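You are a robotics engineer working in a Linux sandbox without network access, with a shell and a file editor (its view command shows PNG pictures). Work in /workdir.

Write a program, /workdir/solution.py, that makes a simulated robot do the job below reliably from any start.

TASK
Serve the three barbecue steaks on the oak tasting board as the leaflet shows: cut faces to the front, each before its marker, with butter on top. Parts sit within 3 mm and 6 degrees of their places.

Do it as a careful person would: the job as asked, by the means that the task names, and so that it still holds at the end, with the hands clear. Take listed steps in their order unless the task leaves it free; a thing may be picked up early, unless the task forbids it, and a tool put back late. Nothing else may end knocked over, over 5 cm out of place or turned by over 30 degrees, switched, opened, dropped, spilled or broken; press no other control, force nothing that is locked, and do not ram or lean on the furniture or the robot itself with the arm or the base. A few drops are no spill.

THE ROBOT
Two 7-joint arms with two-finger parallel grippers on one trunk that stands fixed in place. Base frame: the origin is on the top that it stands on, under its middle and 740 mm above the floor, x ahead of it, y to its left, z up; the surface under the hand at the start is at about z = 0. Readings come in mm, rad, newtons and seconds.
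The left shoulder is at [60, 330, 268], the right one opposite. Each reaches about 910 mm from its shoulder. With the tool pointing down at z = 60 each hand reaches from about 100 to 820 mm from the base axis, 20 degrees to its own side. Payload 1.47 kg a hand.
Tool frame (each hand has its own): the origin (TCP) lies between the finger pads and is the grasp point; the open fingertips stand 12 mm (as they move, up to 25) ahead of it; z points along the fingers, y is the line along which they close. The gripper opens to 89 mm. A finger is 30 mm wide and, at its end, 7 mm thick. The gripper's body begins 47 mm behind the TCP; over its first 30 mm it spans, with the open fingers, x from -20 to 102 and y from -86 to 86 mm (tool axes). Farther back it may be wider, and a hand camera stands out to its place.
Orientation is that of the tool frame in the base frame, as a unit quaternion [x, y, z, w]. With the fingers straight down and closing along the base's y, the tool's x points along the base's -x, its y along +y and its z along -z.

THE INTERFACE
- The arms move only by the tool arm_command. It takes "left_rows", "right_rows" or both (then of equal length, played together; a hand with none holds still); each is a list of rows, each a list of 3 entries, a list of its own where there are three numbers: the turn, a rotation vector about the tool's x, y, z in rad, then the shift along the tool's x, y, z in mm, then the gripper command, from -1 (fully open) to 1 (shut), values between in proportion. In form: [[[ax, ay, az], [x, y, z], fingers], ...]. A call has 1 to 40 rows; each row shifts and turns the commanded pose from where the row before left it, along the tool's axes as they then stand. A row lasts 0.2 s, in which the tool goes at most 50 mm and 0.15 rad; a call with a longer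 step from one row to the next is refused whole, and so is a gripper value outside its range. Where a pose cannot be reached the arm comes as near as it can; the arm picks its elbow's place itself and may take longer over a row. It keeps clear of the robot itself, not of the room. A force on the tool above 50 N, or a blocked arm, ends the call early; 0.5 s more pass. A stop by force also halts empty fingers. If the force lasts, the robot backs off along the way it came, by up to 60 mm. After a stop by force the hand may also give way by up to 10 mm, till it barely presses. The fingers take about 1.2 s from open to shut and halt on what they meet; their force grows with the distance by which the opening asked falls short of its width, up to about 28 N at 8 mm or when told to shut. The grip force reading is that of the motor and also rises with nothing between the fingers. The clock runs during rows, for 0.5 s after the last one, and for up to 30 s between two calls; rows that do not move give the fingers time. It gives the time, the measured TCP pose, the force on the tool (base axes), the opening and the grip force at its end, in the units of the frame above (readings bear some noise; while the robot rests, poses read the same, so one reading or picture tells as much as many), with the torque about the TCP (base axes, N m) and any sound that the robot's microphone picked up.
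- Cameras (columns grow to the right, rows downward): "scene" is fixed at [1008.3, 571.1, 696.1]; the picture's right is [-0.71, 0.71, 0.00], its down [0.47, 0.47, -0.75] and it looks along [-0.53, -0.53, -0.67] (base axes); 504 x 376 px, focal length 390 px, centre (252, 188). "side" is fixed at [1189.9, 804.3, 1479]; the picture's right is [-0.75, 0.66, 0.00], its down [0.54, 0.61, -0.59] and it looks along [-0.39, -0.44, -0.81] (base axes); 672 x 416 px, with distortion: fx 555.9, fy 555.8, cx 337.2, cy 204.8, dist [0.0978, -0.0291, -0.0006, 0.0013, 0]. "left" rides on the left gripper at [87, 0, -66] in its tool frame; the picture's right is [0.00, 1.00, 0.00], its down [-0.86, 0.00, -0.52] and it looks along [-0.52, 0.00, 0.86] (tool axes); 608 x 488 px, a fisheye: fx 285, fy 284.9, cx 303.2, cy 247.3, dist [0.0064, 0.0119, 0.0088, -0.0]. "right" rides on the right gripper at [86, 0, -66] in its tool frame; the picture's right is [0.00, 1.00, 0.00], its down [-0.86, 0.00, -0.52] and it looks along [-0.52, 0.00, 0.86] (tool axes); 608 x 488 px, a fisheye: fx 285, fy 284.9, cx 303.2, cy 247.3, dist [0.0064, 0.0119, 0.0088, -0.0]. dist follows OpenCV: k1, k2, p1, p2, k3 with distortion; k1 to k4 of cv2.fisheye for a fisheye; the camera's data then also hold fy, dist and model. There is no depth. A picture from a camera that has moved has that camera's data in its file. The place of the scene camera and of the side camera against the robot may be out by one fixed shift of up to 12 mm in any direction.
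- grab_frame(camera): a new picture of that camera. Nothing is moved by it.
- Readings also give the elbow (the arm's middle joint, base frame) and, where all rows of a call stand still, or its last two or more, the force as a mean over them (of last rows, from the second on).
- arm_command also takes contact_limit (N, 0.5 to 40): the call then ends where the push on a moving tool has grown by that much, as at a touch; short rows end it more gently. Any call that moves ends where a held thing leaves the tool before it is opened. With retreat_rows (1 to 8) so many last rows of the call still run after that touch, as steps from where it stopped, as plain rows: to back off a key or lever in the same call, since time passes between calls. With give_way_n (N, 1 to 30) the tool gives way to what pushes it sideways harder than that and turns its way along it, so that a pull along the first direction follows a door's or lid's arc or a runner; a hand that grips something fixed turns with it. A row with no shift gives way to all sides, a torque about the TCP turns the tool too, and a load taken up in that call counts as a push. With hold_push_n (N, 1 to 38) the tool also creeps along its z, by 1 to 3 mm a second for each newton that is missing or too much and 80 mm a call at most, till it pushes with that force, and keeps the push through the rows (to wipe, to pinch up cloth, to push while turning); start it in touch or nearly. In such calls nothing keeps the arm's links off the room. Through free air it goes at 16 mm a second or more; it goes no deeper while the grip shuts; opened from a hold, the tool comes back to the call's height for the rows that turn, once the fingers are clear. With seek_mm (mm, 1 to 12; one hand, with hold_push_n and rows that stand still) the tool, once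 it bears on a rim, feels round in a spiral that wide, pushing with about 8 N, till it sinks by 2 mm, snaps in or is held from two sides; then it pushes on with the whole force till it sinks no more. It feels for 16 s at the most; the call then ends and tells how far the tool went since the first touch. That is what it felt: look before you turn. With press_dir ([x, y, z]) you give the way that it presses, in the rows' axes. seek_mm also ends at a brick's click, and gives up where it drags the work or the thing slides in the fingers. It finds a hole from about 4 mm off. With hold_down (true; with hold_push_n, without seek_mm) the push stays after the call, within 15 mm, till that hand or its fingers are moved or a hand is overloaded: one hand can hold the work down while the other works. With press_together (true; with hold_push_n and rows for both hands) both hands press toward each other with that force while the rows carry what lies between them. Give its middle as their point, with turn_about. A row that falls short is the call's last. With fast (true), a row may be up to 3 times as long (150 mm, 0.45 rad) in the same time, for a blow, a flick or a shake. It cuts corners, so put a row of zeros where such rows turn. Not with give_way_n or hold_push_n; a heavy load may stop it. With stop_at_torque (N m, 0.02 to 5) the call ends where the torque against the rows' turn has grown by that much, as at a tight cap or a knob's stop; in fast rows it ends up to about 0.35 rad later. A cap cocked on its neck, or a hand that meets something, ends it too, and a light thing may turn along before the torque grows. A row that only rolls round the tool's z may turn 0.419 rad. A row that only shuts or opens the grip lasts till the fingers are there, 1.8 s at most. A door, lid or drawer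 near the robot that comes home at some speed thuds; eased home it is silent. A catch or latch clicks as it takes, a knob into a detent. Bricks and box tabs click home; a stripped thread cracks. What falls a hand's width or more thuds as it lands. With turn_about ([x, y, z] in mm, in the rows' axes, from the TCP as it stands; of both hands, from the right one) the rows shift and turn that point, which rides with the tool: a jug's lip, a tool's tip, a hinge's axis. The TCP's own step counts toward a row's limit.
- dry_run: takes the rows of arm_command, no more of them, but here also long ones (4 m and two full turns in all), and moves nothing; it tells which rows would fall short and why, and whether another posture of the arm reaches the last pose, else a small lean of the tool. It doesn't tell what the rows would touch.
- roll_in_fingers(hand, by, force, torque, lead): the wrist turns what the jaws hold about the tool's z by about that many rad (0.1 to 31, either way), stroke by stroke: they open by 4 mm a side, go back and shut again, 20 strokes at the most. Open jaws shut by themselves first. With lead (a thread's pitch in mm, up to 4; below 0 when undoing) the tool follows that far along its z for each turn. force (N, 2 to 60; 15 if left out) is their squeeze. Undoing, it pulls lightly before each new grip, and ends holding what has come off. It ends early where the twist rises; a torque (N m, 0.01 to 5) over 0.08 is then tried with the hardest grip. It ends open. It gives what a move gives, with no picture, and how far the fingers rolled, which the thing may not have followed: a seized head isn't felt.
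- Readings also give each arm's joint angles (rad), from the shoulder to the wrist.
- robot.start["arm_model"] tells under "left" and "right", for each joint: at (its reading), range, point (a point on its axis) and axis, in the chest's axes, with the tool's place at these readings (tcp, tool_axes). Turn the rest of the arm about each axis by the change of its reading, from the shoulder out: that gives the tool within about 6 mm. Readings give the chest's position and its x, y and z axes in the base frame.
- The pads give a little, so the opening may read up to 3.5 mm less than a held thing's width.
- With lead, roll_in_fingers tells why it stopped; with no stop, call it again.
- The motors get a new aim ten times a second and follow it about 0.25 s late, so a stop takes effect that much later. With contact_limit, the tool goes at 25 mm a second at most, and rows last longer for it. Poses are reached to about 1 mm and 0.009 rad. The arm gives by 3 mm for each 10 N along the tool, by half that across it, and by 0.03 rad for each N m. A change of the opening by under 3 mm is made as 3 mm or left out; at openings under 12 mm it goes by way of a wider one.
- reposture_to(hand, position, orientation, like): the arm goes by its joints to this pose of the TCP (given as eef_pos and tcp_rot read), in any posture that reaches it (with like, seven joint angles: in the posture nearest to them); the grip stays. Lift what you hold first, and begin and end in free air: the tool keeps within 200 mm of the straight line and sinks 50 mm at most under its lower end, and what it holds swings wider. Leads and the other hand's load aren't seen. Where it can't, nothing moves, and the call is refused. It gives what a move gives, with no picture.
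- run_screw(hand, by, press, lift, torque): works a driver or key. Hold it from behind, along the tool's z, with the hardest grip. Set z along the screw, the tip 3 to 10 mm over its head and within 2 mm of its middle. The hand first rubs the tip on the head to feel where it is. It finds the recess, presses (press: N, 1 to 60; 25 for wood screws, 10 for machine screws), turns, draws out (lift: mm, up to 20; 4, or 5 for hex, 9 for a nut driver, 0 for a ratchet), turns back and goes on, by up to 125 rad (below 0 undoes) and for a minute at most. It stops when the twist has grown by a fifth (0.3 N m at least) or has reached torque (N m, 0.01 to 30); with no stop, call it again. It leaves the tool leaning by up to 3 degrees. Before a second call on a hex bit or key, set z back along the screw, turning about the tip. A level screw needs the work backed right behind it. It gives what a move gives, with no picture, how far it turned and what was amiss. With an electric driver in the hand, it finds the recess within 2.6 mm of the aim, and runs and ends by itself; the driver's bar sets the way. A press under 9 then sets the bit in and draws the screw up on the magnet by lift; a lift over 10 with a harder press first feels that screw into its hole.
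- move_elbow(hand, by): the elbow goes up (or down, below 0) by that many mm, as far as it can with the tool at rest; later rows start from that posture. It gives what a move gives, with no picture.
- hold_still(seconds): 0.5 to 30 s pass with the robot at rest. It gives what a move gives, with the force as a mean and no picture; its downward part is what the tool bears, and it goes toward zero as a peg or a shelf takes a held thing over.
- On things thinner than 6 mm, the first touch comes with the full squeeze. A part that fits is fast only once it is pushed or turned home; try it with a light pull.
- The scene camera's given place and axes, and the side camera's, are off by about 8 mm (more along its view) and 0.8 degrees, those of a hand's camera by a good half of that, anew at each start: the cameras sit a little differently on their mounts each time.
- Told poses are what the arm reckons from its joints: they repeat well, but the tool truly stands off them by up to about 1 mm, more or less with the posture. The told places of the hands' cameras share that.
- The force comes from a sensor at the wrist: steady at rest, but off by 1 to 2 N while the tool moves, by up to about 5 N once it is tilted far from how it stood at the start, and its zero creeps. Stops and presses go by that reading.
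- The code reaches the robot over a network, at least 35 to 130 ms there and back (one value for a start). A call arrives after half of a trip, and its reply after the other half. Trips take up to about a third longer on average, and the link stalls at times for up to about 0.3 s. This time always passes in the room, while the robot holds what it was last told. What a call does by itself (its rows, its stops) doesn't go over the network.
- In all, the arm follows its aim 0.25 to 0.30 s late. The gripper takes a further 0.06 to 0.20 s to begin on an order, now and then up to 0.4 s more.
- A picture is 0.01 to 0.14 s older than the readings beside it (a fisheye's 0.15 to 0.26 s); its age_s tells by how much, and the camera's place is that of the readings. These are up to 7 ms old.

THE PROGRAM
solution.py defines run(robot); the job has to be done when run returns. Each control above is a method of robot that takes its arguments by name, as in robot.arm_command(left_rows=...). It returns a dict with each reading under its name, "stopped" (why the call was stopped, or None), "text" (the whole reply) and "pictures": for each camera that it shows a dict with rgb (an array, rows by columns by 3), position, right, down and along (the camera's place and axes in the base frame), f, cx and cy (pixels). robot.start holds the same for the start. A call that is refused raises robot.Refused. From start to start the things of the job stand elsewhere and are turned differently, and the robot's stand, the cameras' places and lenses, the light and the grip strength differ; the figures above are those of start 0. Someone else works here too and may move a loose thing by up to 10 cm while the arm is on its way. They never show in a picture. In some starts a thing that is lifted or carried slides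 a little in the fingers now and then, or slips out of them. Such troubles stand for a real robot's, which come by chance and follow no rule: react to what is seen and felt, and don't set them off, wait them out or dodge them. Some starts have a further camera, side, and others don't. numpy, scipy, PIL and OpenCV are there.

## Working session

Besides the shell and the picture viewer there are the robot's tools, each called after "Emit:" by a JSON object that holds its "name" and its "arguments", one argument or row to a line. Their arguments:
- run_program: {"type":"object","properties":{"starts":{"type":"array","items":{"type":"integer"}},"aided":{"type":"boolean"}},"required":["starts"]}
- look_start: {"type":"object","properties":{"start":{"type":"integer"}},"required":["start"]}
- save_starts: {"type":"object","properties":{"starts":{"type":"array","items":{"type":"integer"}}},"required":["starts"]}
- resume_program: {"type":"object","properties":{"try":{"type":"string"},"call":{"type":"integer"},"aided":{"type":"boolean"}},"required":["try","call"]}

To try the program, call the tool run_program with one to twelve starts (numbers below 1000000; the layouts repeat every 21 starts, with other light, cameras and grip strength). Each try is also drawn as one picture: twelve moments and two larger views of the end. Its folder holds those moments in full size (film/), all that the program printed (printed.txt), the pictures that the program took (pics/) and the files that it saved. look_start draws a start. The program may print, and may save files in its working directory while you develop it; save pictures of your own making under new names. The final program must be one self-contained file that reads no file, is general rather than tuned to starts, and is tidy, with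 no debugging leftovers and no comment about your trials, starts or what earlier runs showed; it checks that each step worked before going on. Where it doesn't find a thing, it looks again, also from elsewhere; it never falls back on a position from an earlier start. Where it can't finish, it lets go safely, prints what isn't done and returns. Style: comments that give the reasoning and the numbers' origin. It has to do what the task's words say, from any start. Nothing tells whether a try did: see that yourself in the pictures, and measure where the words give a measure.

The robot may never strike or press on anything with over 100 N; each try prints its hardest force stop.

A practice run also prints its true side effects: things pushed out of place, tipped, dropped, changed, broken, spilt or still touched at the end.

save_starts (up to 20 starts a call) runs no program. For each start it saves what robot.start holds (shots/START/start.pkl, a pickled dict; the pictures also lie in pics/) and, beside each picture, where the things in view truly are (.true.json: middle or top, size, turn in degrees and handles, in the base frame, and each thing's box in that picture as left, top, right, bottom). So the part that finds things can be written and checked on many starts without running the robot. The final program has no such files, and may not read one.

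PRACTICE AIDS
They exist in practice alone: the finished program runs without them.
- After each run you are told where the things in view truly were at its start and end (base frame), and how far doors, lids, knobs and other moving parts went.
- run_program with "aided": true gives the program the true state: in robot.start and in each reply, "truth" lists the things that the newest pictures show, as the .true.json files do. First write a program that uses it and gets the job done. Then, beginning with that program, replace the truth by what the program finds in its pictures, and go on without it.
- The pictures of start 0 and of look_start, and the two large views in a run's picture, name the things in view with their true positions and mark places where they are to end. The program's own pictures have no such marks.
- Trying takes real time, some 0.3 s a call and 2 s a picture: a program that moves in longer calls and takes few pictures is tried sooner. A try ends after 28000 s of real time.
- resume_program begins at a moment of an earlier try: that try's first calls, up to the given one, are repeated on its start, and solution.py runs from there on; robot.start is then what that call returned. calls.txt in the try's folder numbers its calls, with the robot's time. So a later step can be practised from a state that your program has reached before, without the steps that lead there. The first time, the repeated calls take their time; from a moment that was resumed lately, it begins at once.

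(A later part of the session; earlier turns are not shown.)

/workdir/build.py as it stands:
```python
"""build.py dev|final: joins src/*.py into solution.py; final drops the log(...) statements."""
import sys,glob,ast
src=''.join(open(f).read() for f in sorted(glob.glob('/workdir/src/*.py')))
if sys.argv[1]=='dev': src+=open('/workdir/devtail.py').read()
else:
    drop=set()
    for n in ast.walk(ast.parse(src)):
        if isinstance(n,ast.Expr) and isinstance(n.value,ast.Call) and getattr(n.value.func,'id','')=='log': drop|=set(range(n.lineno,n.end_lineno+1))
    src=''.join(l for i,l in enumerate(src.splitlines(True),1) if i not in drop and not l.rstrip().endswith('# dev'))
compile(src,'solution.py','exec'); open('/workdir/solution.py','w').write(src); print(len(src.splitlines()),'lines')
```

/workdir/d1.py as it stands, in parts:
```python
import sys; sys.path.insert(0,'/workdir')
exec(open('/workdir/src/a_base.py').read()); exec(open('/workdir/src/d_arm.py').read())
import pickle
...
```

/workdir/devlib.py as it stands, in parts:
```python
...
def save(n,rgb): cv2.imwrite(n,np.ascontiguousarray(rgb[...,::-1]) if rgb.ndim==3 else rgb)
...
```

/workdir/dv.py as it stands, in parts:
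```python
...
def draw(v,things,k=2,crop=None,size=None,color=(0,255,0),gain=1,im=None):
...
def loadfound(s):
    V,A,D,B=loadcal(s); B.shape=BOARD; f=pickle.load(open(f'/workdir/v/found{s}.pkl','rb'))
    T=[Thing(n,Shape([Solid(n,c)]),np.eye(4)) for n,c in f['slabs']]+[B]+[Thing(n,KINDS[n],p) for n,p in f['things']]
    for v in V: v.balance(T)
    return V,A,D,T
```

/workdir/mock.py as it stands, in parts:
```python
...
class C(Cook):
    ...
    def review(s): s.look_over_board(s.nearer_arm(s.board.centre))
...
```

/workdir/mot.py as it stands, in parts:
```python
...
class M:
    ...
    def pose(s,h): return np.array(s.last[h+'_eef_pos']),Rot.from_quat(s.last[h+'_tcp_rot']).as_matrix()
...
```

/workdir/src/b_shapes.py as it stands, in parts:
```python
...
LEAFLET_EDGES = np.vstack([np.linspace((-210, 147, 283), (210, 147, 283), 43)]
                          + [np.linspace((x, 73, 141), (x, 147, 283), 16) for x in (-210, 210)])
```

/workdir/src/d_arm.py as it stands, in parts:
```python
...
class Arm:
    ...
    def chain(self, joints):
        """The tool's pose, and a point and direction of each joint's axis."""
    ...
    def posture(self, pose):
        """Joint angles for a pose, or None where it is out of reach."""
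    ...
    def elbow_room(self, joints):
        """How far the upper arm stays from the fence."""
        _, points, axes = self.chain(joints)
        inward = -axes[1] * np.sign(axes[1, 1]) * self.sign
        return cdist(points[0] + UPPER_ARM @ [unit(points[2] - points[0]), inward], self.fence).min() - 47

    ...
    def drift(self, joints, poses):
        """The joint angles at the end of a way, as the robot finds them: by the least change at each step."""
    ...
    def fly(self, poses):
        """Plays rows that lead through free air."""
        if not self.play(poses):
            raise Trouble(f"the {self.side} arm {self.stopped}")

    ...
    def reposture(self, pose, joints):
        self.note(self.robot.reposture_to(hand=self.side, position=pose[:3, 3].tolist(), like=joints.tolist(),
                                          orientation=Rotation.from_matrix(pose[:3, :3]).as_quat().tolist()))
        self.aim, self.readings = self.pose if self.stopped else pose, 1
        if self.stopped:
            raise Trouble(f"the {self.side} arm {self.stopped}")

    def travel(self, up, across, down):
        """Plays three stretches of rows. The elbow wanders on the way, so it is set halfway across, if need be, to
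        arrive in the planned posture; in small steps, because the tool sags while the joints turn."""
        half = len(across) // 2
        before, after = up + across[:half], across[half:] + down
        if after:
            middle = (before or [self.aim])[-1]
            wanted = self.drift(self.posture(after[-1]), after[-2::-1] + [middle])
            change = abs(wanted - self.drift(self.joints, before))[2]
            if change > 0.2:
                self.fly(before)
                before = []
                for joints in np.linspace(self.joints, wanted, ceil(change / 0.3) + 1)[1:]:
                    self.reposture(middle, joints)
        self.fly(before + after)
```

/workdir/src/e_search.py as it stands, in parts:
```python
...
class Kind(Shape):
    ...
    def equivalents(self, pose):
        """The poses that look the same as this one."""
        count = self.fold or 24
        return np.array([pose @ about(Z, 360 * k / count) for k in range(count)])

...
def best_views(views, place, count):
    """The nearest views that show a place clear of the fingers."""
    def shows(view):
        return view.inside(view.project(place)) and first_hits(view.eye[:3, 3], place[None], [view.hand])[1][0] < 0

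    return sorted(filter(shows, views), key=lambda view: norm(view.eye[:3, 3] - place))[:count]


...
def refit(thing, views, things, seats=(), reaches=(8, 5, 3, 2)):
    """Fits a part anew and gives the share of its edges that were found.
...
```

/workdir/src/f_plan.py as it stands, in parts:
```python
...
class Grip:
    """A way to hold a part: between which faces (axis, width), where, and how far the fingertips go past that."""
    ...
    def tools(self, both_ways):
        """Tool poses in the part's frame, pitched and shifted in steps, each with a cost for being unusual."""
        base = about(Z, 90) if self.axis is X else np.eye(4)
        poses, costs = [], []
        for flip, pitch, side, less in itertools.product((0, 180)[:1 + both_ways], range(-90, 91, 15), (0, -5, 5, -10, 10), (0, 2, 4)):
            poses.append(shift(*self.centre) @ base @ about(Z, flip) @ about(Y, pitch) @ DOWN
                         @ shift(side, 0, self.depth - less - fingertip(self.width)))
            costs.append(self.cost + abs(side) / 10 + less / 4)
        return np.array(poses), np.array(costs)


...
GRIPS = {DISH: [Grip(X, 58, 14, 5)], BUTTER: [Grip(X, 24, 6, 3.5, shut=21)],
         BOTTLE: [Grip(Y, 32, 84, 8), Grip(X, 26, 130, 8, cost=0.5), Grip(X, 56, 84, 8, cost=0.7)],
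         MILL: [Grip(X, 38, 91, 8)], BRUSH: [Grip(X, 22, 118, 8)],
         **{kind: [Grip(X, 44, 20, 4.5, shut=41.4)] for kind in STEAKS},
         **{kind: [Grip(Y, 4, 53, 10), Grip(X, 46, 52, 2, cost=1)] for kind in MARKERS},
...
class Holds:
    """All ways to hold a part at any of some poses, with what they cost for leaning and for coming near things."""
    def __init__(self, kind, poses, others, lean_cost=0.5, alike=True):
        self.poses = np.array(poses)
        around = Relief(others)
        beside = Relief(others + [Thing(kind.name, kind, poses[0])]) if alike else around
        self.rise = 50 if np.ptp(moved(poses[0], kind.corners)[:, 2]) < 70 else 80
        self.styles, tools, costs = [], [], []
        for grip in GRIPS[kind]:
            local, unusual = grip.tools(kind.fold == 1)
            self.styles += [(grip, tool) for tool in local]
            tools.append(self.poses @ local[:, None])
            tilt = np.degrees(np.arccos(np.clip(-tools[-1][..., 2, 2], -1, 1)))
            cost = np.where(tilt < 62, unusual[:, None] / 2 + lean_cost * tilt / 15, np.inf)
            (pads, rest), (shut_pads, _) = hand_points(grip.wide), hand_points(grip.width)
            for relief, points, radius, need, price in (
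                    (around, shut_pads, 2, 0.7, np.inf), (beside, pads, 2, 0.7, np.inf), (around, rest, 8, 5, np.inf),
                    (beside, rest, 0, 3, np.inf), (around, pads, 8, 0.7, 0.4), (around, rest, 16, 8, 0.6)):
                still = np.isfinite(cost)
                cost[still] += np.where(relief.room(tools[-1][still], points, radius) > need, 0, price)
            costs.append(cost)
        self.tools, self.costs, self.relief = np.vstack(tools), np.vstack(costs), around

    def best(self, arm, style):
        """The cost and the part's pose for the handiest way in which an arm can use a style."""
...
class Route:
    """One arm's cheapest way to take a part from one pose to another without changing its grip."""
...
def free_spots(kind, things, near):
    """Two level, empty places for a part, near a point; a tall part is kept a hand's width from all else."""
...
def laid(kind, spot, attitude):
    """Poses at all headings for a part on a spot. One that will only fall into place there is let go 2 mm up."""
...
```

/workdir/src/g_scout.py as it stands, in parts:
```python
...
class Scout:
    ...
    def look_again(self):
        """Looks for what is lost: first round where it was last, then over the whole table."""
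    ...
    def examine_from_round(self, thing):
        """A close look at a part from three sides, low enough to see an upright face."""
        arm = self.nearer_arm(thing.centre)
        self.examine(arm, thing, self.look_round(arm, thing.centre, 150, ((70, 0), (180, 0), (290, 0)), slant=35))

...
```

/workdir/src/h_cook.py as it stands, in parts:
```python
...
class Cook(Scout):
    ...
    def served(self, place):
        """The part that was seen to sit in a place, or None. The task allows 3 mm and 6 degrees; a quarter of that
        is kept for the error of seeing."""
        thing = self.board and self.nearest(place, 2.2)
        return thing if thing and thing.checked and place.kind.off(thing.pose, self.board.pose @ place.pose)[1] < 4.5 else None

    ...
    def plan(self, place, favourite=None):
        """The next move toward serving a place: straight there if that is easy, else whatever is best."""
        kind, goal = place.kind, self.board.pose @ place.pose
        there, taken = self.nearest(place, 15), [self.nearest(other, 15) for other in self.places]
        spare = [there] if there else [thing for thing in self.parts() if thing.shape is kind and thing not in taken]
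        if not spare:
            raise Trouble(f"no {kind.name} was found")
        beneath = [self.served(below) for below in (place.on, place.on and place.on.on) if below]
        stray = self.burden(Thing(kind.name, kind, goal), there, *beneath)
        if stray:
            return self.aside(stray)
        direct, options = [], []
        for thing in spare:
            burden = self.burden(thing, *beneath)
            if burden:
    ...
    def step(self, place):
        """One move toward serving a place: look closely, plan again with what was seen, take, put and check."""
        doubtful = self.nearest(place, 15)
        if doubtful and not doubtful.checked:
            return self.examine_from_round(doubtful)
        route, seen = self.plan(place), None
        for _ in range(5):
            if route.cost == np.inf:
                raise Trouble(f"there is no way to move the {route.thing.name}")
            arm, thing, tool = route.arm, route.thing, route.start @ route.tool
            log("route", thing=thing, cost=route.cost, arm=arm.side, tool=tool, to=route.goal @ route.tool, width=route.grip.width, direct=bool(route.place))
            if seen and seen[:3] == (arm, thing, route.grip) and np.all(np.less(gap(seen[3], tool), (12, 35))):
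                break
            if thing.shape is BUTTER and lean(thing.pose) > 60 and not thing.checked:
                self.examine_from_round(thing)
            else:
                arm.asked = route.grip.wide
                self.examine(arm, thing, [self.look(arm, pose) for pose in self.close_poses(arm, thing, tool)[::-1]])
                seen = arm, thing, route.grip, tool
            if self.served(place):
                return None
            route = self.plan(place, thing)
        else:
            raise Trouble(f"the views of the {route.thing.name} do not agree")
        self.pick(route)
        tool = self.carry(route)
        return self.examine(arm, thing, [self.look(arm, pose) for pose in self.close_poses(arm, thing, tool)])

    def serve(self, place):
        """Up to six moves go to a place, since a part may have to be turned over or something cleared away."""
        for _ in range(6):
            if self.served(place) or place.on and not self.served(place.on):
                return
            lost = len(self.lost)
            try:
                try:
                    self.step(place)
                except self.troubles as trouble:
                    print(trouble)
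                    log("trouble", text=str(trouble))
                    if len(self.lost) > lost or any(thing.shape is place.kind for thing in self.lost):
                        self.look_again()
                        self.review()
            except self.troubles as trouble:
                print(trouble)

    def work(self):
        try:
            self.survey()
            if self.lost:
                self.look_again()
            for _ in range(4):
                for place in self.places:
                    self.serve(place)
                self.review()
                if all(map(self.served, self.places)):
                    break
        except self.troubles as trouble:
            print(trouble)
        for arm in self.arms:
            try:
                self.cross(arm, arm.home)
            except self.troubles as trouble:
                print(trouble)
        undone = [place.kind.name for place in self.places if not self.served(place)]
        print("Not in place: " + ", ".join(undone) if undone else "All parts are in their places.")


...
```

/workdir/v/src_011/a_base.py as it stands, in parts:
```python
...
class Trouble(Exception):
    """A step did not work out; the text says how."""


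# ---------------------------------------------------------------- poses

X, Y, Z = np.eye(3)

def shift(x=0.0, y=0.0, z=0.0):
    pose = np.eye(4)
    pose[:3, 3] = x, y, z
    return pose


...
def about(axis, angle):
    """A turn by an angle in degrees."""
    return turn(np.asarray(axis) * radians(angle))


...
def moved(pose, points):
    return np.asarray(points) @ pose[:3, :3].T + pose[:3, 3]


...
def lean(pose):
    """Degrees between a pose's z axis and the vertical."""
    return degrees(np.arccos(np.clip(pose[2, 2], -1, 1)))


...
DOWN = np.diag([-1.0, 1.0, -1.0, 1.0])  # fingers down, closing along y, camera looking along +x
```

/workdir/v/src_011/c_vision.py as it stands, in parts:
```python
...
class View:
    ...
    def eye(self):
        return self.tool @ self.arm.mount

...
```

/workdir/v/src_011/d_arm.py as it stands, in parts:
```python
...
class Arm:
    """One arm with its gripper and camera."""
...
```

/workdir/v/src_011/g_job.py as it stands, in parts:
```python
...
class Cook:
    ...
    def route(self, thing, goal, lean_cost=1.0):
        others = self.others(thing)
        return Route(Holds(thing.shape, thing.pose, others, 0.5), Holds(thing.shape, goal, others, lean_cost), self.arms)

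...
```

```bash
cd /workdir && python - <<'EOF'
def sub(f,a,b):
    s=open(f).read(); assert s.count(a)==1,(f,a,s.count(a)); open(f,'w').write(s.replace(a,b))
sub('src/d_arm.py','''        if after:
            middle = (before or [self.aim])[-1]
            wanted = self.drift(self.posture(after[-1]), after[-2::-1] + [middle])
            change = abs(wanted - self.drift(self.joints, before))[2]
            if change > 0.2:
                self.fly(before)
                before = []
                for joints in np.linspace(self.joints, wanted, ceil(change / 0.3) + 1)[1:]:
                    self.reposture(middle, joints)
        self.fly(before + after)
''','''        if after:
            planned, arrival = self.posture(after[-1]), self.drift(self.joints, before + after)
            tight = self.elbow_room(arrival) < 35 or abs(arrival[6]) > 2.7 or arrival[1] < -0.5 or arrival[5] < 0.3
            if abs(planned - arrival)[2] > (0.15 if tight else 0.55):
                middle = (before or [self.aim])[-1]
                self.fly(before)
                before, wanted = [], self.drift(planned, after[-2::-1] + [middle])
                for joints in np.linspace(self.joints, wanted, ceil(abs(wanted - self.joints)[2] / 0.3) + 1)[1:]:
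                    self.reposture(middle, joints)
        self.fly(before + after)
''')
EOF
(timeout 570 python mock.py 0 1 2 3 4 5 6 7 8 9 10 > v/m_a.txt 2>&1 &) ; timeout 570 python mock.py 11 12 13 14 15 16 17 18 19 20 > v/m_b.txt 2>&1; cat v/m_a.txt v/m_b.txt | grep -v "^All parts" | cut -c1-420
```

```text
0 cpu 41s sim 683s rep 32 j2 -0.55 j7 2.27 room 14  | butter 3.1 l 6/30 w24 0 []
1 cpu 70s sim 756s rep 79 j2 -0.81 j7 2.27 room 6 left butter [725. 388. 126.] q[ 0.18  0.84 -0.44  1.17  0.34  1.2   1.05] | butter 3.9 l 20/30 w24 0 []
2 cpu 62s sim 693s rep 33 j2 -0.80 j7 2.24 room 11  |  0 []
3 cpu 49s sim 711s rep 48 j2 -0.55 j7 2.29 room 3 right horseradish dip [ 670. -473.   37.] q[ 0.03  0.79 -0.34  1.51  0.31  0.9  -0.03] |  0 []
there is no way to move the mill
  TROUBLE there is no way to move the mill
there is no way to move the mill
  TROUBLE there is no way to move the mill
there is no way to move the mill
  TROUBLE there is no way to move the mill
there is no way to move the mill
  TROUBLE there is no way to move the mill
there is no way to move the mill
  TROUBLE there is no way to move the mill
there is no way to move the mill
  TROUBLE there is no way to move the mill
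there is no way to move the mill
  TROUBLE there is no way to move the mill
there is no way to move the mill
  TROUBLE there is no way to move the mill
there is no way to move the mill
  TROUBLE there is no way to move the mill
there is no way to move the mill
  TROUBLE there is no way to move the mill
there is no way to move the mill
  TROUBLE there is no way to move the mill
there is no way to move the mill
  TROUBLE there is no way to move the mill
there is no way to move the mill
  TROUBLE there is no way to move the mill
there is no way to move the mill
  TROUBLE there is no way to move the mill
there is no way to move the mill
  TROUBLE there is no way to move the mill
there is no way to move the mill
  TROUBLE there is no way to move the mill
there is no way to move the mill
  TROUBLE there is no way to move the mill
there is no way to move the mill
  TROUBLE there is no way to move the mill
there is no way to move the mill
  TROUBLE there is no way to move the mill
there is no way to move the mill
  TROUBLE there is no way to move the mill
there is no way to move the mill
  TROUBLE there is no way to move the mill
there is no way to move the mill
  TROUBLE there is no way to move the mill
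there is no way to move the mill
  TROUBLE there is no way to move the mill
there is no way to move the mill
  TROUBLE there is no way to move the mill
Not in place: mill
4 cpu 144s sim 724s rep 31 j2 -0.53 j7 2.25 room 16  | butter 2.6 l 15/15 w24 0 []
5 cpu 78s sim 738s rep 45 j2 -0.56 j7 2.34 room 9  | rare steak 5.3 l 0/0 w44 ->630,410 l0 | butter 3.2 l 13/30 w24 0 []
6 cpu 69s sim 786s rep 51 j2 -0.55 j7 2.29 room 20  | bottle 2.8 l 0/0 w32 ->555,535 l0 | butter 5.3 l 19/35 w24 ->559,260 l40 0 []
11 cpu 38s sim 700s rep 38 j2 -0.62 j7 2.28 room 15  |  0 []
there is no way to move the bottle
  TROUBLE there is no way to move the bottle
there is no way to move the bottle
  TROUBLE there is no way to move the bottle
there is no way to move the bottle
  TROUBLE there is no way to move the bottle
there is no way to move the bottle
  TROUBLE there is no way to move the bottle
there is no way to move the bottle
  TROUBLE there is no way to move the bottle
there is no way to move the bottle
  TROUBLE there is no way to move the bottle
there is no way to move the bottle
  TROUBLE there is no way to move the bottle
there is no way to move the bottle
  TROUBLE there is no way to move the bottle
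there is no way to move the bottle
  TROUBLE there is no way to move the bottle
there is no way to move the bottle
  TROUBLE there is no way to move the bottle
there is no way to move the bottle
  TROUBLE there is no way to move the bottle
there is no way to move the bottle
  TROUBLE there is no way to move the bottle
there is no way to move the bottle
  TROUBLE there is no way to move the bottle
there is no way to move the bottle
  TROUBLE there is no way to move the bottle
there is no way to move the bottle
  TROUBLE there is no way to move the bottle
there is no way to move the bottle
  TROUBLE there is no way to move the bottle
there is no way to move the bottle
  TROUBLE there is no way to move the bottle
there is no way to move the bottle
  TROUBLE there is no way to move the bottle
there is no way to move the bottle
  TROUBLE there is no way to move the bottle
there is no way to move the bottle
  TROUBLE there is no way to move the bottle
there is no way to move the bottle
  TROUBLE there is no way to move the bottle
there is no way to move the bottle
  TROUBLE there is no way to move the bottle
there is no way to move the bottle
  TROUBLE there is no way to move the bottle
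there is no way to move the bottle
  TROUBLE there is no way to move the bottle
Not in place: bottle
12 cpu 207s sim 781s rep 74 j2 -0.52 j7 2.30 room 13  | butter 2.9 l 3/30 w24 0 []
there is no way to move the mill
  TROUBLE there is no way to move the mill
there is no way to move the mill
  TROUBLE there is no way to move the mill
there is no way to move the mill
  TROUBLE there is no way to move the mill
there is no way to move the mill
  TROUBLE there is no way to move the mill
there is no way to move the mill
  TROUBLE there is no way to move the mill
there is no way to move the mill
  TROUBLE there is no way to move the mill
there is no way to move the mill
  TROUBLE there is no way to move the mill
there is no way to move the mill
  TROUBLE there is no way to move the mill
there is no way to move the mill
  TROUBLE there is no way to move the mill
there is no way to move the mill
  TROUBLE there is no way to move the mill
there is no way to move the mill
  TROUBLE there is no way to move the mill
there is no way to move the mill
  TROUBLE there is no way to move the mill
there is no way to move the mill
  TROUBLE there is no way to move the mill
there is no way to move the mill
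  TROUBLE there is no way to move the mill
there is no way to move the mill
  TROUBLE there is no way to move the mill
there is no way to move the mill
  TROUBLE there is no way to move the mill
there is no way to move the mill
  TROUBLE there is no way to move the mill
there is no way to move the mill
  TROUBLE there is no way to move the mill
there is no way to move the mill
  TROUBLE there is no way to move the mill
there is no way to move the mill
  TROUBLE there is no way to move the mill
there is no way to move the mill
  TROUBLE there is no way to move the mill
there is no way to move the mill
  TROUBLE there is no way to move the mill
there is no way to move the mill
  TROUBLE there is no way to move the mill
there is no way to move the mill
  TROUBLE there is no way to move the mill
Not in place: mill
13 cpu 112s sim 757s rep 58 j2 -0.52 j7 2.30 room 18  |  0 []
there is no way to move the mill
  TROUBLE there is no way to move the mill
there is no way to move the mill
  TROUBLE there is no way to move the mill
there is no way to move the mill
  TROUBLE there is no way to move the mill
there is no way to move the mill
  TROUBLE there is no way to move the mill
there is no way to move the mill
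  TROUBLE there is no way to move the mill
there is no way to move the mill
  TROUBLE there is no way to move the mill
there is no way to move the mill
  TROUBLE there is no way to move the mill
there is no way to move the mill
  TROUBLE there is no way to move the mill
there is no way to move the mill
  TROUBLE there is no way to move the mill
there is no way to move the mill
  TROUBLE there is no way to move the mill
there is no way to move the mill
  TROUBLE there is no way to move the mill
there is no way to move the mill
  TROUBLE there is no way to move the mill
there is no way to move the mill
  TROUBLE there is no way to move the mill
there is no way to move the mill
  TROUBLE there is no way to move the mill
there is no way to move the mill
  TROUBLE there is no way to move the mill
there is no way to move the mill
  TROUBLE there is no way to move the mill
there is no way to move the mill
  TROUBLE there is no way to move the mill
there is no way to move the mill
  TROUBLE there is no way to move the mill
there is no way to move the mill
  TROUBLE there is no way to move the mill
there is no way to move the mill
  TROUBLE there is no way to move the mill
there is no way to move the mill
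  TROUBLE there is no way to move the mill
there is no way to move the mill
  TROUBLE there is no way to move the mill
there is no way to move the mill
  TROUBLE there is no way to move the mill
there is no way to move the mill
  TROUBLE there is no way to move the mill
Not in place: mill
14 cpu 132s sim 748s rep 50 j2 -0.53 j7 2.73 room 9  |  0 []
```

```bash
cd /workdir && pkill -f mock.py; cat > t30.py <<'EOF'
exec(open('/workdir/dv.py').read())
def log(*a,**k): pass
class R: pass
for n in map(int,sys.argv[1:]):
    V,A,D,T=loadfound(n); r=R(); r.start=D['start']; arms=[Arm(r,h) for h in('left','right')]; B=[t for t in T if t.name=='board'][0]
    for a in arms: a.fence=moved([t for t in T if t.name=='leaflet'][0].pose,LEAFLET_EDGES)
    for t in T:
        if t.shape in (BOTTLE,MILL) and lean(t.pose)>45:
            refit(t,best_views(V,t.centre,5),T,(),(3,2,2)); k=t.shape
            O=[x for x in T if x is not t and (x.shape not in GRIPS or x.shape in TALL)]
            P=Holds(k,k.equivalents(t.pose),O); ok=np.isfinite(P.costs.min(1))
            print(n,t.name,t.centre,'axis',t.pose[:3,2],'lean',lean(t.pose).round(),'styles',ok.sum())
            sp=free_spots(k,O+[t],t.centre); print('  spots',sp)
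            for s in sp[:1]:
                L=Holds(k,laid(k,s,np.eye(4)),O,alike=False); ok2=np.isfinite(L.costs.min(1)); print('  land',ok2.sum(),'both',(ok&ok2).sum())
                for st in np.flatnonzero(ok&ok2)[:400:12]: print('   ',st,P.styles[st][0].width,round(180-lean(P.styles[st][1])),[round(P.best(a,st)[0],1) for a in arms],[round(L.best(a,st)[0],1) for a in arms])
EOF
python t30.py 4 12 13 2>&1 | cut -c1-200
```

```text
Traceback (most recent call last):
  File "/workdir/t30.py", line 12, in <module>
    print(n,t.name,t.centre,'axis',t.pose[:3,2],'lean',lean(t.pose).round(),'styles',ok.sum())
                                                       ^^^^^^^^^^^^^^^^^^
AttributeError: 'float' object has no attribute 'round'
```

```bash
cd /workdir && sed -i "s/lean(t.pose).round()/round(lean(t.pose))/" t30.py && python t30.py 4 12 13 2>&1 | cut -c1-200
```

```text
4 mill [295.16 367.47  19.65] axis [-1.   -0.09 -0.04] lean 92 styles 83
  spots [array([580.  , 310.  ,   8.27]), array([580., 535.,   0.])]
  land 135 both 25
    31 38 60 [inf, inf] [np.float64(2.3), inf]
    53 38 45 [inf, inf] [np.float64(2.3), inf]
    161 38 60 [inf, inf] [np.float64(3.3), np.float64(3.6)]
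12 bottle [302.23 327.01  16.31] axis [-0.9   0.43 -0.02] lean 91 styles 143
  spots [array([580.  , 310.  ,   8.73]), array([580., 535.,   0.])]
  land 405 both 57
    226 26 60 [inf, inf] [np.float64(2.5), inf]
    254 26 45 [inf, inf] [np.float64(2.8), np.float64(3.4)]
    355 26 60 [inf, inf] [np.float64(3.3), np.float64(3.4)]
    441 56 45 [inf, inf] [np.float64(2.1), inf]
    541 56 60 [inf, inf] [np.float64(2.9), inf]
13 mill [304.22 365.22  19.7 ] axis [-1.    0.04 -0.04] lean 92 styles 93
  spots [array([605.  , 360.  ,   8.64]), array([580., 535.,   0.])]
  land 135 both 33
    30 38 60 [inf, inf] [np.float64(2.0), inf]
    45 38 45 [inf, inf] [np.float64(1.5), inf]
    153 38 60 [inf, inf] [np.float64(2.6), inf]
```

```bash
cd /workdir && cat >> t30.py <<'EOF'
            b=[(round(P.best(arms[0],st)[0],1),P.styles[st][0].width,round(180-lean(P.styles[st][1]))) for st in np.flatnonzero(ok)]; print('  best',sorted(b)[:4])
            st=P.costs.min(1).argmin(); 
            for kk in np.argsort(P.costs[st])[:2]:
                tl=P.tools[st,kk]; print('  tool',tl[:3,3],tl[:3,2],tl[:3,0],P.costs[st,kk],arms[0].posture(tl))
            print('  range',arms[0].model['range'].T)
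            L=Holds(k,laid(k,sp[0],k.attitudes[1]),O,alike=False); S=Holds(k,laid(k,sp[0],np.eye(4)),O,alike=False); print('  lying->stand',Route(t,L,S,arms).cost,'pick->lying',Route(t,P,L,arms).cost)
EOF
python t30.py 4 12 13 2>&1 | cut -c1-200 | grep -v "^    [0-9]"
```

```text
4 mill [295.16 367.47  19.65] axis [-1.   -0.09 -0.04] lean 92 styles 83
  spots [array([580.  , 310.  ,   8.27]), array([580., 535.,   0.])]
  land 135 both 25
  best [(inf, 38, 45), (inf, 38, 45), (inf, 38, 45), (inf, 38, 45)]
  tool [260.54 362.61  34.36] [ 0.03  0.11 -0.99] [-1.   -0.09 -0.04] 0.2185069875424074 None
  tool [260.17 366.79  34.26] [ 0.05 -0.15 -0.99] [-1.   -0.09 -0.04] 0.9015935041193215 None
  range [[-3.05 -2.02 -3.05 -0.05 -3.05 -1.66 -3.05]
 [ 3.05  2.06  3.05  3.16  3.05  3.11  3.05]]
  lying->stand 3.903714188188287 pick->lying inf
12 bottle [302.23 327.01  16.31] axis [-0.9   0.43 -0.02] lean 91 styles 143
  spots [array([580.  , 310.  ,   8.73]), array([580., 535.,   0.])]
  land 405 both 57
  best [(inf, 26, 30), (inf, 26, 30), (inf, 26, 30), (inf, 26, 30)]
  tool [246.94 353.65  31.75] [ 0.01 -0.03 -1.  ] [ 0.9  -0.43  0.02] 0.3067927740832637 None
  tool [247.37 352.74  -1.94] [-0.01  0.03  1.  ] [ 0.9  -0.43  0.02] inf None
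  range [[-3.05 -2.02 -3.05 -0.05 -3.05 -1.66 -3.05]
 [ 3.05  2.06  3.05  3.16  3.05  3.11  3.05]]
  lying->stand 4.390311367222919 pick->lying inf
13 mill [304.22 365.22  19.7 ] axis [-1.    0.04 -0.04] lean 92 styles 93
  spots [array([605.  , 360.  ,   8.64]), array([580., 535.,   0.])]
  land 135 both 33
  best [(inf, 38, 45), (inf, 38, 45), (inf, 38, 45), (inf, 38, 45)]
  tool [269.3  366.72  34.43] [ 0.04 -0.01 -1.  ] [ 1.   -0.04  0.04] 0.0748204747640381 None
  tool [270.54 366.54   2.29] [-0.04  0.01  1.  ] [ 1.   -0.04  0.04] inf None
  range [[-3.05 -2.02 -3.05 -0.05 -3.05 -1.66 -3.05]
 [ 3.05  2.06  3.05  3.16  3.05  3.11  3.05]]
  lying->stand 3.9135239167414504 pick->lying inf
```

```bash
cd /workdir && cat > t31.py <<'EOF'
exec(open('/workdir/dv.py').read())
class R: pass
V,A,D,T=loadfound(4); r=R(); r.start=D['start']; a=Arm(r,'left')
print(a.model['point'],a.model['at'])
for x in (200,230,260,290,320,350):
  for z in (34,110):
    for tilt in (0,-20):
      P=shift(x,362,z)@about(Y,tilt)@DOWN
      # no limits
      rg=a.model['range'].copy(); a.model['range']=rg*0+[-9,9]; a.solved={}; j=a.posture(P); a.model['range']=rg
      print(x,z,tilt,P[:3,2],j, None if j is None else a.chain(j)[1][[2,3,4]].round().tolist())
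EOF
python t31.py
```

```text
[[ 60.  330.    0. ]
 [ 60.  330.    0. ]
 [-14.4 439.1 261.6]
 [ 30.4 420.9 281.9]
 [341.8 258.5 288.4]
 [341.8 258.5 288.4]
 [407.3 219.9 191.4]] [ 0.97 -0.47 -0.54  2.18 -0.24  1.37 -2.61]
200 34 0 [ 0.  0. -1.] [-0.23 -1.18 -0.    3.41  0.    0.92  2.92] [[-204.0, 269.0, 379.0], [-185.0, 274.0, 427.0], [126.0, 345.0, 281.0]]
200 34 -20 [ 0.34  0.   -0.94] None None
200 110 0 [ 0.  0. -1.] [-0.23 -1.44 -0.    3.24  0.    1.35  2.92] [[-223.0, 265.0, 305.0], [-217.0, 266.0, 357.0], [126.0, 345.0, 356.0]]
200 110 -20 [ 0.34  0.   -0.94] [-1.53 -3.23 -0.    3.49  0.92  2.7   2.49] [[61.0, 354.0, -24.0], [59.0, 302.0, -28.0], [59.0, 316.0, 323.0]]
230 34 0 [ 0.  0. -1.] [-0.19 -0.76 -0.    3.29  0.    0.61  2.95] [[-138.0, 293.0, 481.0], [-100.0, 300.0, 517.0], [155.0, 348.0, 281.0]]
230 34 -20 [ 0.34  0.   -0.94] None None
230 110 0 [ 0.  0. -1.] [-0.19 -1.14 -0.    3.17  0.    1.12  2.95] [[-202.0, 280.0, 389.0], [-181.0, 284.0, 437.0], [155.0, 348.0, 357.0]]
230 110 -20 [ 0.34  0.   -0.94] [-0.42 -2.73 -0.    3.51  0.16  2.04  2.82] [[-46.0, 283.0, -1.0], [-90.0, 263.0, 20.0], [79.0, 338.0, 318.0]]
260 34 0 [ 0.  0. -1.] [-0.16 -0.53 -0.    3.18  0.    0.48  2.98] [[-85.0, 307.0, 521.0], [-41.0, 314.0, 548.0], [185.0, 350.0, 281.0]]
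260 34 -20 [ 0.34  0.   -0.94] None None
260 110 0 [ 0.  0. -1.] [-0.16 -0.91 -0.    3.09  0.    0.96  2.98] [[-168.0, 293.0, 448.0], [-137.0, 298.0, 489.0], [185.0, 350.0, 357.0]]
260 110 -20 [ 0.34  0.   -0.94] [-0.25 -1.77 -0.    3.41  0.09  1.17  2.87] [[-218.0, 260.0, 209.0], [-229.0, 257.0, 261.0], [108.0, 342.0, 317.0]]
290 34 0 [ 0.  0. -1.] [-0.14 -0.37 -0.    3.08  0.    0.43  3.  ] [[-45.0, 315.0, 541.0], [4.0, 322.0, 560.0], [215.0, 351.0, 281.0]]
290 34 -20 [ 0.34  0.   -0.94] None None
290 110 0 [ 0.  0. -1.] [-0.14 -0.72 -0.    3.    0.    0.85  3.  ] [[-131.0, 303.0, 489.0], [-92.0, 309.0, 523.0], [215.0, 351.0, 357.0]]
290 110 -20 [ 0.34  0.   -0.94] [-0.18 -1.24 -0.    3.31  0.09  0.73  2.9 ] [[-213.0, 280.0, 362.0], [-196.0, 283.0, 412.0], [136.0, 344.0, 317.0]]
320 34 0 [ 0.  0. -1.] [-0.12 -0.25 -0.    2.98  0.    0.41  3.02] [[-11.0, 321.0, 552.0], [40.0, 327.0, 565.0], [244.0, 353.0, 281.0]]
320 34 -20 [ 0.34  0.   -0.94] None None
320 110 0 [ 0.  0. -1.] [-0.12 -0.56 -0.    2.92  0.    0.79  3.02] [[-95.0, 311.0, 516.0], [-50.0, 316.0, 544.0], [245.0, 353.0, 357.0]]
320 110 -20 [ 0.34  0.   -0.94] [-0.14 -0.91 -0.    3.22  0.1   0.49  2.92] [[-169.0, 297.0, 448.0], [-137.0, 302.0, 490.0], [166.0, 345.0, 317.0]]
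350 34 0 [ 0.  0. -1.] [-0.11 -0.14 -0.    2.88  0.    0.4   3.03] [[18.0, 325.0, 558.0], [70.0, 331.0, 565.0], [274.0, 354.0, 281.0]]
350 34 -20 [ 0.34  0.   -0.94] None None
350 110 0 [ 0.  0. -1.] [-0.11 -0.43 -0.    2.82  0.    0.74  3.03] [[-60.0, 317.0, 535.0], [-13.0, 322.0, 556.0], [274.0, 354.0, 357.0]]
350 110 -20 [ 0.34  0.   -0.94] [-0.12 -0.68 -0.    3.12  0.11  0.35  2.93] [[-122.0, 308.0, 496.0], [-82.0, 313.0, 529.0], [196.0, 346.0, 316.0]]
```

```bash
cd /workdir && cat > ed.py <<'EOF'
def sub(f,a,b):
    f='/workdir/src/'+f if '/' not in f else f
    s=open(f).read(); assert s.count(a)==1,(f,a[:60],s.count(a)); open(f,'w').write(s.replace(a,b))
EOF
python - <<'EOF'
from ed import sub
sub('f_plan.py','''        for flip, pitch, side, less in itertools.product((0, 180)[:1 + both_ways], range(-90, 91, 15), (0, -5, 5, -10, 10), (0, 2, 4)):
''','''        for flip, pitch, side, less in itertools.product((0, 180)[:1 + both_ways], range(-120, 121, 15),
                                                         (0, -5, 5, -10, 10), (0, 2, 4)):
''')
sub('f_plan.py','''         BOTTLE: [Grip(Y, 32, 84, 8), Grip(X, 26, 130, 8, cost=0.5), Grip(X, 56, 84, 8, cost=0.7)],
         MILL: [Grip(X, 38, 91, 8)], BRUSH: [Grip(X, 22, 118, 8)],
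''','''         BOTTLE: [Grip(Y, 32, 84, 8), Grip(X, 56, 80, 8, cost=0.7), Grip(X, 56, 45, 8, cost=0.7)],
         MILL: [Grip(X, 38, 91, 8), Grip(X, 42, 12, 8, cost=0.5)], BRUSH: [Grip(X, 22, 118, 8)],
''')
sub('h_cook.py','''            if route.cost == np.inf:
                raise Trouble(f"there is no way to move the {route.thing.name}")
''','''            if route.cost == np.inf:
                if route.thing.checked:
                    raise Stuck(f"there is no way to move the {route.thing.name}")
                return self.examine_from_round(route.thing)
''')
sub('h_cook.py','''        for _ in range(6):
            if self.served(place) or place.on and not self.served(place.on):
                return
            lost = len(self.lost)
            try:
                try:
                    self.step(place)
                except self.troubles as trouble:
                    print(trouble)
                    log("trouble", text=str(trouble))
                    if len(self.lost) > lost or any(thing.shape is place.kind for thing in self.lost):
                        self.look_again()
                        self.review()
            except self.troubles as trouble:
                print(trouble)
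''','''        lost = len(self.lost)
        for _ in range(8):
            try:
                if len(self.lost) > lost:
                    self.look_again()
                    self.review()
                lost = len(self.lost)
                if self.served(place) or place.on and not self.served(place.on):
                    return
                self.step(place)
            except self.troubles as trouble:
                print(trouble)
                log("trouble", text=str(trouble))
                if isinstance(trouble, Stuck):
                    return
''')
sub('h_cook.py','"""Up to six moves go to a place, since a part may have to be turned over or something cleared away."""','"""Several moves may go to one place, since a part may have to be turned over or something cleared away."""')
sub('h_cook.py','''            if self.lost:
                self.look_again()
            for _ in range(4):
                for place in self.places:
''','''            for _ in range(4):
                if self.lost:
                    self.look_again()
                for place in self.places:
''')
sub('h_cook.py','raise Trouble(f"no {kind.name} was found")','raise Stuck(f"no {kind.name} was found")')
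sub('a_base.py','''    """A step did not work out; the text says how."""
''','''    """A step did not work out; the text says how."""


class Stuck(Trouble):
    """A step cannot work out as things lie now."""
''')
EOF
(timeout 570 python mock.py 4 7 8 9 10 13 15 > v/m_a.txt 2>&1 &) ; timeout 570 python mock.py 12 14 16 17 18 19 20 > v/m_b.txt 2>&1; sleep 20; cat v/m_a.txt v/m_b.txt | grep -v "^All parts\|TROUBLE" | uniq | cut -c1-420
```

```text
4 cpu 91s sim 727s rep 36 j2 -0.55 j7 2.66 room 8  | butter 2.6 l 15/15 w24 | mill 8.2 l 14/14 w38 ->608,261 l91 | mill 3.9 l 61/30 w38 0 []
7 cpu 61s sim 742s rep 56 j2 -0.59 j7 2.55 room 11  |  0 []
8 cpu 117s sim 746s rep 53 j2 -0.57 j7 2.55 room 5 left butter [684. 331.  63.] q[ 0.19  1.05 -0.48  0.96  0.5   1.52 -0.73] | butter 3.1 l 18/15 w24 | bottle 9.1 l 2/0 w56 ->614,475 l90 | bottle 4.7 l 60/30 w56 0 []
9 cpu 30s sim 708s rep 48 j2 -0.54 j7 2.28 room 24  |  0 []
10 cpu 48s sim 758s rep 63 j2 -0.51 j7 2.29 room 16  | mill 8.1 l 2/1 w42 ->605,392 l91 | mill 4.0 l 46/45 w38 0 []
13 cpu 58s sim 744s rep 48 j2 -0.53 j7 2.30 room 14  | mill 8.0 l 15/1 w42 ->605,417 l91 | mill 3.5 l 61/30 w38 0 []
15 cpu 106s sim 780s rep 66 j2 -0.52 j7 2.54 room 10  | butter 5.9 l 28/20 w24 ->527,362 l40 | bottle 7.7 l 30/60 w56 0 []
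12 cpu 168s sim 797s rep 67 j2 -0.56 j7 2.66 room 3 left bottle [563. 488. 100.] q[-0.1   0.94 -0.76  1.37  1.09  1.89 -2.34] | butter 2.9 l 3/30 w24 | mill 10.8 l 0/0 w38 ->580,310 l0 | bottle 9.3 l 2/0 w56 ->580,466 l90 | bottle 4.9 l 60/30 w56 0 []
14 cpu 72s sim 753s rep 49 j2 -0.71 j7 2.73 room 9  | mill 8.2 l 11/1 w42 ->530,303 l91 | mill 3.5 l 61/30 w38 0 []
16 cpu 48s sim 735s rep 55 j2 -0.52 j7 2.30 room 3 right horseradish dip [ 691. -509.   41.] q[-0.06  0.75 -0.23  1.6   0.06  0.62  0.56] | horseradish dip 4.4 r 12/45 w44 0 []
there is no way to move the bottle
Not in place: bottle
17 cpu 67s sim 752s rep 46 j2 -0.68 j7 2.28 room 29  |  0 []
18 cpu 68s sim 751s rep 46 j2 -0.50 j7 2.72 room 4 right horseradish dip [ 667. -483.   37.] q[ 0.02  0.79 -0.34  1.51  0.31  0.9   0.07] | mill 7.6 l 2/1 w42 ->605,392 l91 | mill 3.5 l 61/30 w38 0 []
19 cpu 66s sim 713s rep 41 j2 -0.55 j7 2.48 room 18  | butter 2.6 l 15/15 w24 0 []
20 cpu 63s sim 772s rep 63 j2 -0.57 j7 2.60 room 10  | mill 7.7 l 4/1 w42 ->608,359 l91 | mill 3.6 l 61/30 w38 0 []
```

```bash
cd /workdir && python t30.py 17 2>&1 | cut -c1-200 | grep -v "^    [0-9]"; python - <<'EOF'
exec(open('/workdir/dv.py').read())
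V,A,D,T=loadfound(17)
for t in T:
    if t.shape in TALL or t.name in('leaflet','white tray'): print(t.name,t.centre,lean(t.pose),t.pose[:3,0],t.pose[:3,2])
b=[t for t in T if t.name=='bottle'][0]
save('v/s17b.png',np.hstack([draw(v,[b],1) for v in best_views(V,b.centre,2)]))
EOF
```

```text
17 bottle [297.41 286.74  16.54] axis [-0.88  0.47 -0.03] lean 91 styles 0
  spots [array([580., 535.,   0.]), array([ 580.  , -340.  ,    8.56])]
  land 390 both 0
  best []
  tool [298.19 302.55  16.52] [-0.85 -0.53 -0.02] [ 0.53 -0.85  0.02] inf [ 0.28  1.08 -0.54  1.81  0.58  2.06 -1.82]
  tool [284.76 277.23  16.21] [-0.04  1.   -0.  ] [1.   0.04 0.03] inf [ 1.46  0.94 -0.47  2.2  -0.34  1.49  1.23]
  range [[-3.05 -2.02 -3.05 -0.05 -3.05 -1.66 -3.05]
 [ 3.05  2.06  3.05  3.16  3.05  3.11  3.05]]
  lying->stand 4.56774959037961 pick->lying inf
leaflet [219.74  24.72 145.17] 0.6392492285645788 [ 0.13  0.99 -0.  ] [-0.01  0.    1.  ]
white tray [529.62 320.4   18.16] 0.05479954281189382 [-0.  1. -0.] [-0.  0.  1.]
bottle [297.4  286.74  16.49] 91.46442645507751 [-0.47 -0.88 -0.01] [-0.88  0.47 -0.03]
mill [412.63 342.82  66.03] 0.0002037533981821444 [-0.69  0.72  0.  ] [ 0. -0.  1.]
brush [424.58 399.91  73.06] 0.08390530459920788 [-0.26 -0.97 -0.  ] [ 0. -0.  1.]
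```

View /workdir/v/s17b.png

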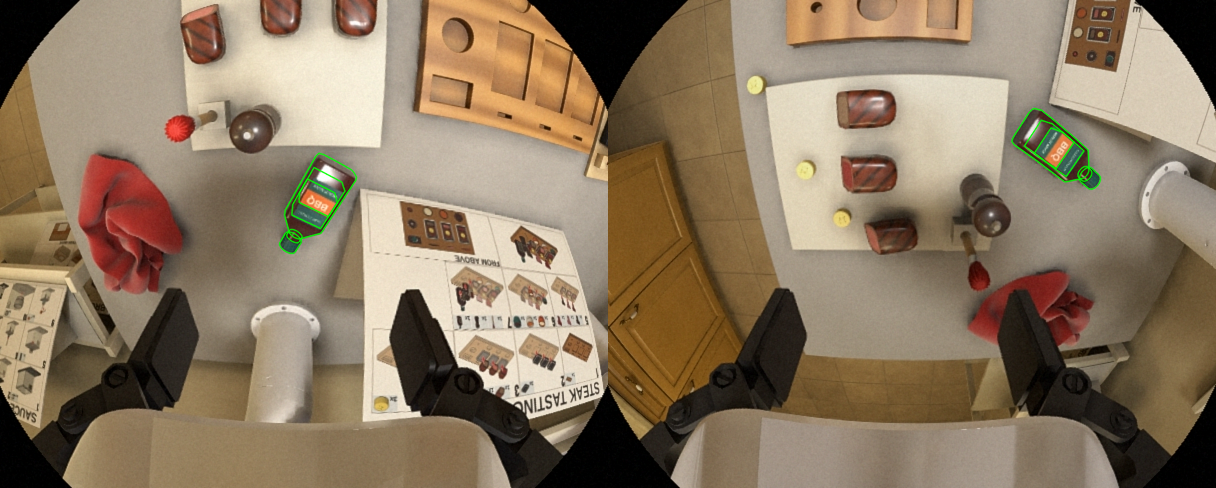

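```bash
cd /workdir && python - <<'EOF'
from ed import sub
sub('f_plan.py','''         BOTTLE: [Grip(Y, 32, 84, 8), Grip(X, 56, 80, 8, cost=0.7), Grip(X, 56, 45, 8, cost=0.7)],
''','''         BOTTLE: [Grip(Y, 32, 84, 8)] + [Grip(X, 56, height, 8, cost=0.7) for height in (78, 50, 22)],
''')
sub('f_plan.py','lean_cost * tilt / 15, np.inf)','lean_cost * (tilt / 20 + (tilt / 50) ** 2), np.inf)')
EOF
(timeout 570 python mock.py 15 6 > v/m_a.txt 2>&1 &) ; timeout 570 python mock.py 17 13 > v/m_b.txt 2>&1; sleep 25; cat v/m_a.txt v/m_b.txt | grep -v "^All parts\|TROUBLE" | uniq | cut -c1-420; python build.py dev
```

```text
15 cpu 109s sim 781s rep 66 j2 -0.53 j7 2.54 room 10  | butter 5.7 l 28/20 w24 ->527,362 l40 | bottle 8.0 l 30/60 w56 0 []
6 cpu 68s sim 786s rep 51 j2 -0.55 j7 2.29 room 20  | bottle 2.8 l 0/0 w32 ->555,535 l0 | butter 5.1 l 19/35 w24 ->559,260 l40 0 []
17 cpu 144s sim 760s rep 42 j2 -0.55 j7 2.38 room 29  | mill 13.6 l 0/0 w38 ->580,535 l0 | bottle 11.7 l 14/15 w56 ->580,379 l90 | bottle 4.7 l 60/30 w56 0 []
13 cpu 51s sim 744s rep 48 j2 -0.53 j7 2.30 room 14  | mill 8.0 l 15/1 w42 ->605,417 l91 | mill 3.5 l 61/30 w38 0 []
1893 lines
```

Emit:
{"name": "run_program", "arguments": {
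  "starts": [0,2],
  "aided": true
}}

```text
start 0: the program ran to its end; ended at 98 s after 63 calls; force stops 0; side effects: none; picture: runs/014_start0/film.png
truly, at the start (base frame, mm): oak tasting board middle [495.0, 10.0, 11.0], turned 88.0 degrees; cast iron dish middle [565.0, -464.0, 15.0], turned 27.0 degrees; rare steak middle [550.0, 320.0, 24.0], turned 90.0 degrees; herb butter round middle [661.0, 227.0, 16.0], turned 126.0 degrees; rare marker middle [415.0, -240.0, 43.0], turned 90.0 degrees; barbecue sauce dip middle [610.0, -346.0, 25.0], turned -172.0 degrees; cast iron dish middle [512.0, -320.0, 18.0], turned 90.0 degrees; medium steak middle [550.0, 400.0, 24.0], turned 90.0 degrees; herb butter round middle [483.0, 254.0, 16.0], turned 158.0 degrees; medium marker middle [415.0, -400.0, 43.0], turned 90.0 degrees; chili flakes dip middle [625.0, -240.0, 25.0], turned 90.0 degrees; cast iron dish middle [512.0, -240.0, 18.0], turned 90.0 degrees; well done steak middle [550.0, 240.0, 24.0], turned 90.0 degrees; herb butter round middle [690.0, 384.0, 11.0], turned -109.0 degrees; well done marker middle [415.0, -320.0, 43.0], turned 90.0 degrees; horseradish dip middle [658.0, -419.0, 25.0], turned 63.0 degrees
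truly, at the end (base frame, mm): oak tasting board middle [495.0, 10.0, 11.0], turned 88.0 degrees; cast iron dish middle [565.0, -464.0, 15.0], turned 27.0 degrees; rare steak middle [550.0, 320.0, 24.0], turned 90.0 degrees; herb butter round middle [661.0, 227.0, 16.0], turned 126.0 degrees; rare marker middle [415.0, -240.0, 43.0], turned 90.0 degrees; barbecue sauce dip middle [610.0, -346.0, 25.0], turned -172.0 degrees; cast iron dish middle [512.0, -320.0, 18.0], turned 90.0 degrees; medium steak middle [550.0, 400.0, 24.0], turned 90.0 degrees; herb butter round middle [483.0, 254.0, 16.0], turned 158.0 degrees; medium marker middle [415.0, -400.0, 43.0], turned 90.0 degrees; chili flakes dip middle [625.0, -240.0, 25.0], turned 90.0 degrees; cast iron dish middle [512.0, -240.0, 18.0], turned 90.0 degrees; well done steak middle [550.0, 240.0, 24.0], turned 90.0 degrees; herb butter round middle [690.0, 384.0, 11.0], turned -109.0 degrees; well done marker middle [415.0, -320.0, 43.0], turned 90.0 degrees; horseradish dip middle [658.0, -419.0, 25.0], turned 63.0 degrees
~~~~~~~~^^
  File "solution.py", line 1442, in survey
    self.find(views)
    ~~~~~~~~~^^^^^^^
  File "solution.py", line 1464, in find
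    log("find", found=found, lost=[thing.name for thing in self.lost], views=views)
    ~~~^^^^^^^^^^^^^^^^^^^^^^^^^^^^^^^^^^^^^^^^^^^^^^^^^^^^^^^^^^^^^^^^^^^^^^^^^^^^
  File "solution.py", line 1867, in log
    _pk.dump(dict(tag=tag, call=_DEV['calls'], state=_state(), truth=_DEV['truth'], **{k: (v.name, v.pose) if isinstance(v, Thing) else [x.number for x in v] if k == 'views' else v for k, v in kw.items() if k != 'things'}), f)
    ~~~~~~~~^^^^^^^^^^^^^^^^^^^^^^^^^^^^^^^^^^^^^^^^^^^^^^^^^^^^^^^^^^^^^^^^^^^^^^^^^^^^^^^^^^^^^^^^^^^^^^^^^^^^^^^^^^^^^^^^^^^^^^^^^^^^^^^^^^^^^^^^^^^^^^^^^^^^^^^^^^^^^^^^^^^^^^^^^^^^^^^^^^^^^^^^^^^^^^^^^^^^^^^^^^^^^^^^^^^^^^
_pickle.PicklingError: Can't pickle <class '<run_path>.Thing'>: import of module '<run_path>' failed

real 84s cpu 45s sim 98s calls 63 pics 16

start 2: the program ran to its end; ended at 100 s after 62 calls; force stops 0; side effects: none; picture: runs/014_start2/film.png
truly, at the start (base frame, mm): oak tasting board middle [476.0, -4.0, 11.0], turned 92.0 degrees; cast iron dish middle [498.0, -438.0, 18.0], turned -109.0 degrees; rare steak middle [555.0, 320.0, 24.0], turned 93.0 degrees; herb butter round middle [484.0, 231.0, 16.0], turned -31.0 degrees; rare marker middle [424.0, -235.0, 43.0], turned 86.0 degrees; barbecue sauce dip middle [643.0, -322.0, 25.0], turned 65.0 degrees; cast iron dish middle [515.0, -322.0, 18.0], turned 86.0 degrees; medium steak middle [558.0, 408.0, 24.0], turned 152.0 degrees; herb butter round middle [621.0, 298.0, 16.0], turned 163.0 degrees; medium marker middle [413.0, -395.0, 43.0], turned 86.0 degrees; chili flakes dip middle [634.0, -251.0, 25.0], turned 86.0 degrees; cast iron dish middle [521.0, -242.0, 18.0], turned 86.0 degrees; well done steak middle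 [560.0, 240.0, 24.0], turned 93.0 degrees; herb butter round middle [692.0, 330.0, 12.0], turned -46.0 degrees; well done marker middle [419.0, -315.0, 43.0], turned 86.0 degrees; horseradish dip middle [692.0, -409.0, 21.0], turned 180.0 degrees
truly, at the end (base frame, mm): oak tasting board middle [476.0, -4.0, 11.0], turned 92.0 degrees; cast iron dish middle [498.0, -438.0, 18.0], turned -109.0 degrees; rare steak middle [555.0, 320.0, 24.0], turned 93.0 degrees; herb butter round middle [484.0, 231.0, 16.0], turned -31.0 degrees; rare marker middle [424.0, -235.0, 43.0], turned 86.0 degrees; barbecue sauce dip middle [643.0, -322.0, 25.0], turned 65.0 degrees; cast iron dish middle [515.0, -322.0, 18.0], turned 86.0 degrees; medium steak middle [558.0, 408.0, 24.0], turned 152.0 degrees; herb butter round middle [621.0, 298.0, 16.0], turned 163.0 degrees; medium marker middle [413.0, -395.0, 43.0], turned 86.0 degrees; chili flakes dip middle [634.0, -251.0, 25.0], turned 86.0 degrees; cast iron dish middle [521.0, -242.0, 18.0], turned 86.0 degrees; well done steak middle [560.0, 240.0, 24.0], turned 93.0 degrees; herb butter round middle [692.0, 330.0, 12.0], turned -46.0 degrees; well done marker middle [419.0, -315.0, 43.0], turned 86.0 degrees; horseradish dip middle [692.0, -409.0, 21.0], turned 180.0 degrees
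~~~~~~~~^^
  File "solution.py", line 1442, in survey
    self.find(views)
    ~~~~~~~~~^^^^^^^
  File "solution.py", line 1464, in find
    log("find", found=found, lost=[thing.name for thing in self.lost], views=views)
    ~~~^^^^^^^^^^^^^^^^^^^^^^^^^^^^^^^^^^^^^^^^^^^^^^^^^^^^^^^^^^^^^^^^^^^^^^^^^^^^
  File "solution.py", line 1867, in log
    _pk.dump(dict(tag=tag, call=_DEV['calls'], state=_state(), truth=_DEV['truth'], **{k: (v.name, v.pose) if isinstance(v, Thing) else [x.number for x in v] if k == 'views' else v for k, v in kw.items() if k != 'things'}), f)
    ~~~~~~~~^^^^^^^^^^^^^^^^^^^^^^^^^^^^^^^^^^^^^^^^^^^^^^^^^^^^^^^^^^^^^^^^^^^^^^^^^^^^^^^^^^^^^^^^^^^^^^^^^^^^^^^^^^^^^^^^^^^^^^^^^^^^^^^^^^^^^^^^^^^^^^^^^^^^^^^^^^^^^^^^^^^^^^^^^^^^^^^^^^^^^^^^^^^^^^^^^^^^^^^^^^^^^^^^^^^^^^
_pickle.PicklingError: Can't pickle <class '<run_path>.Thing'>: import of module '<run_path>' failed

real 85s cpu 46s sim 100s calls 62 pics 16
```

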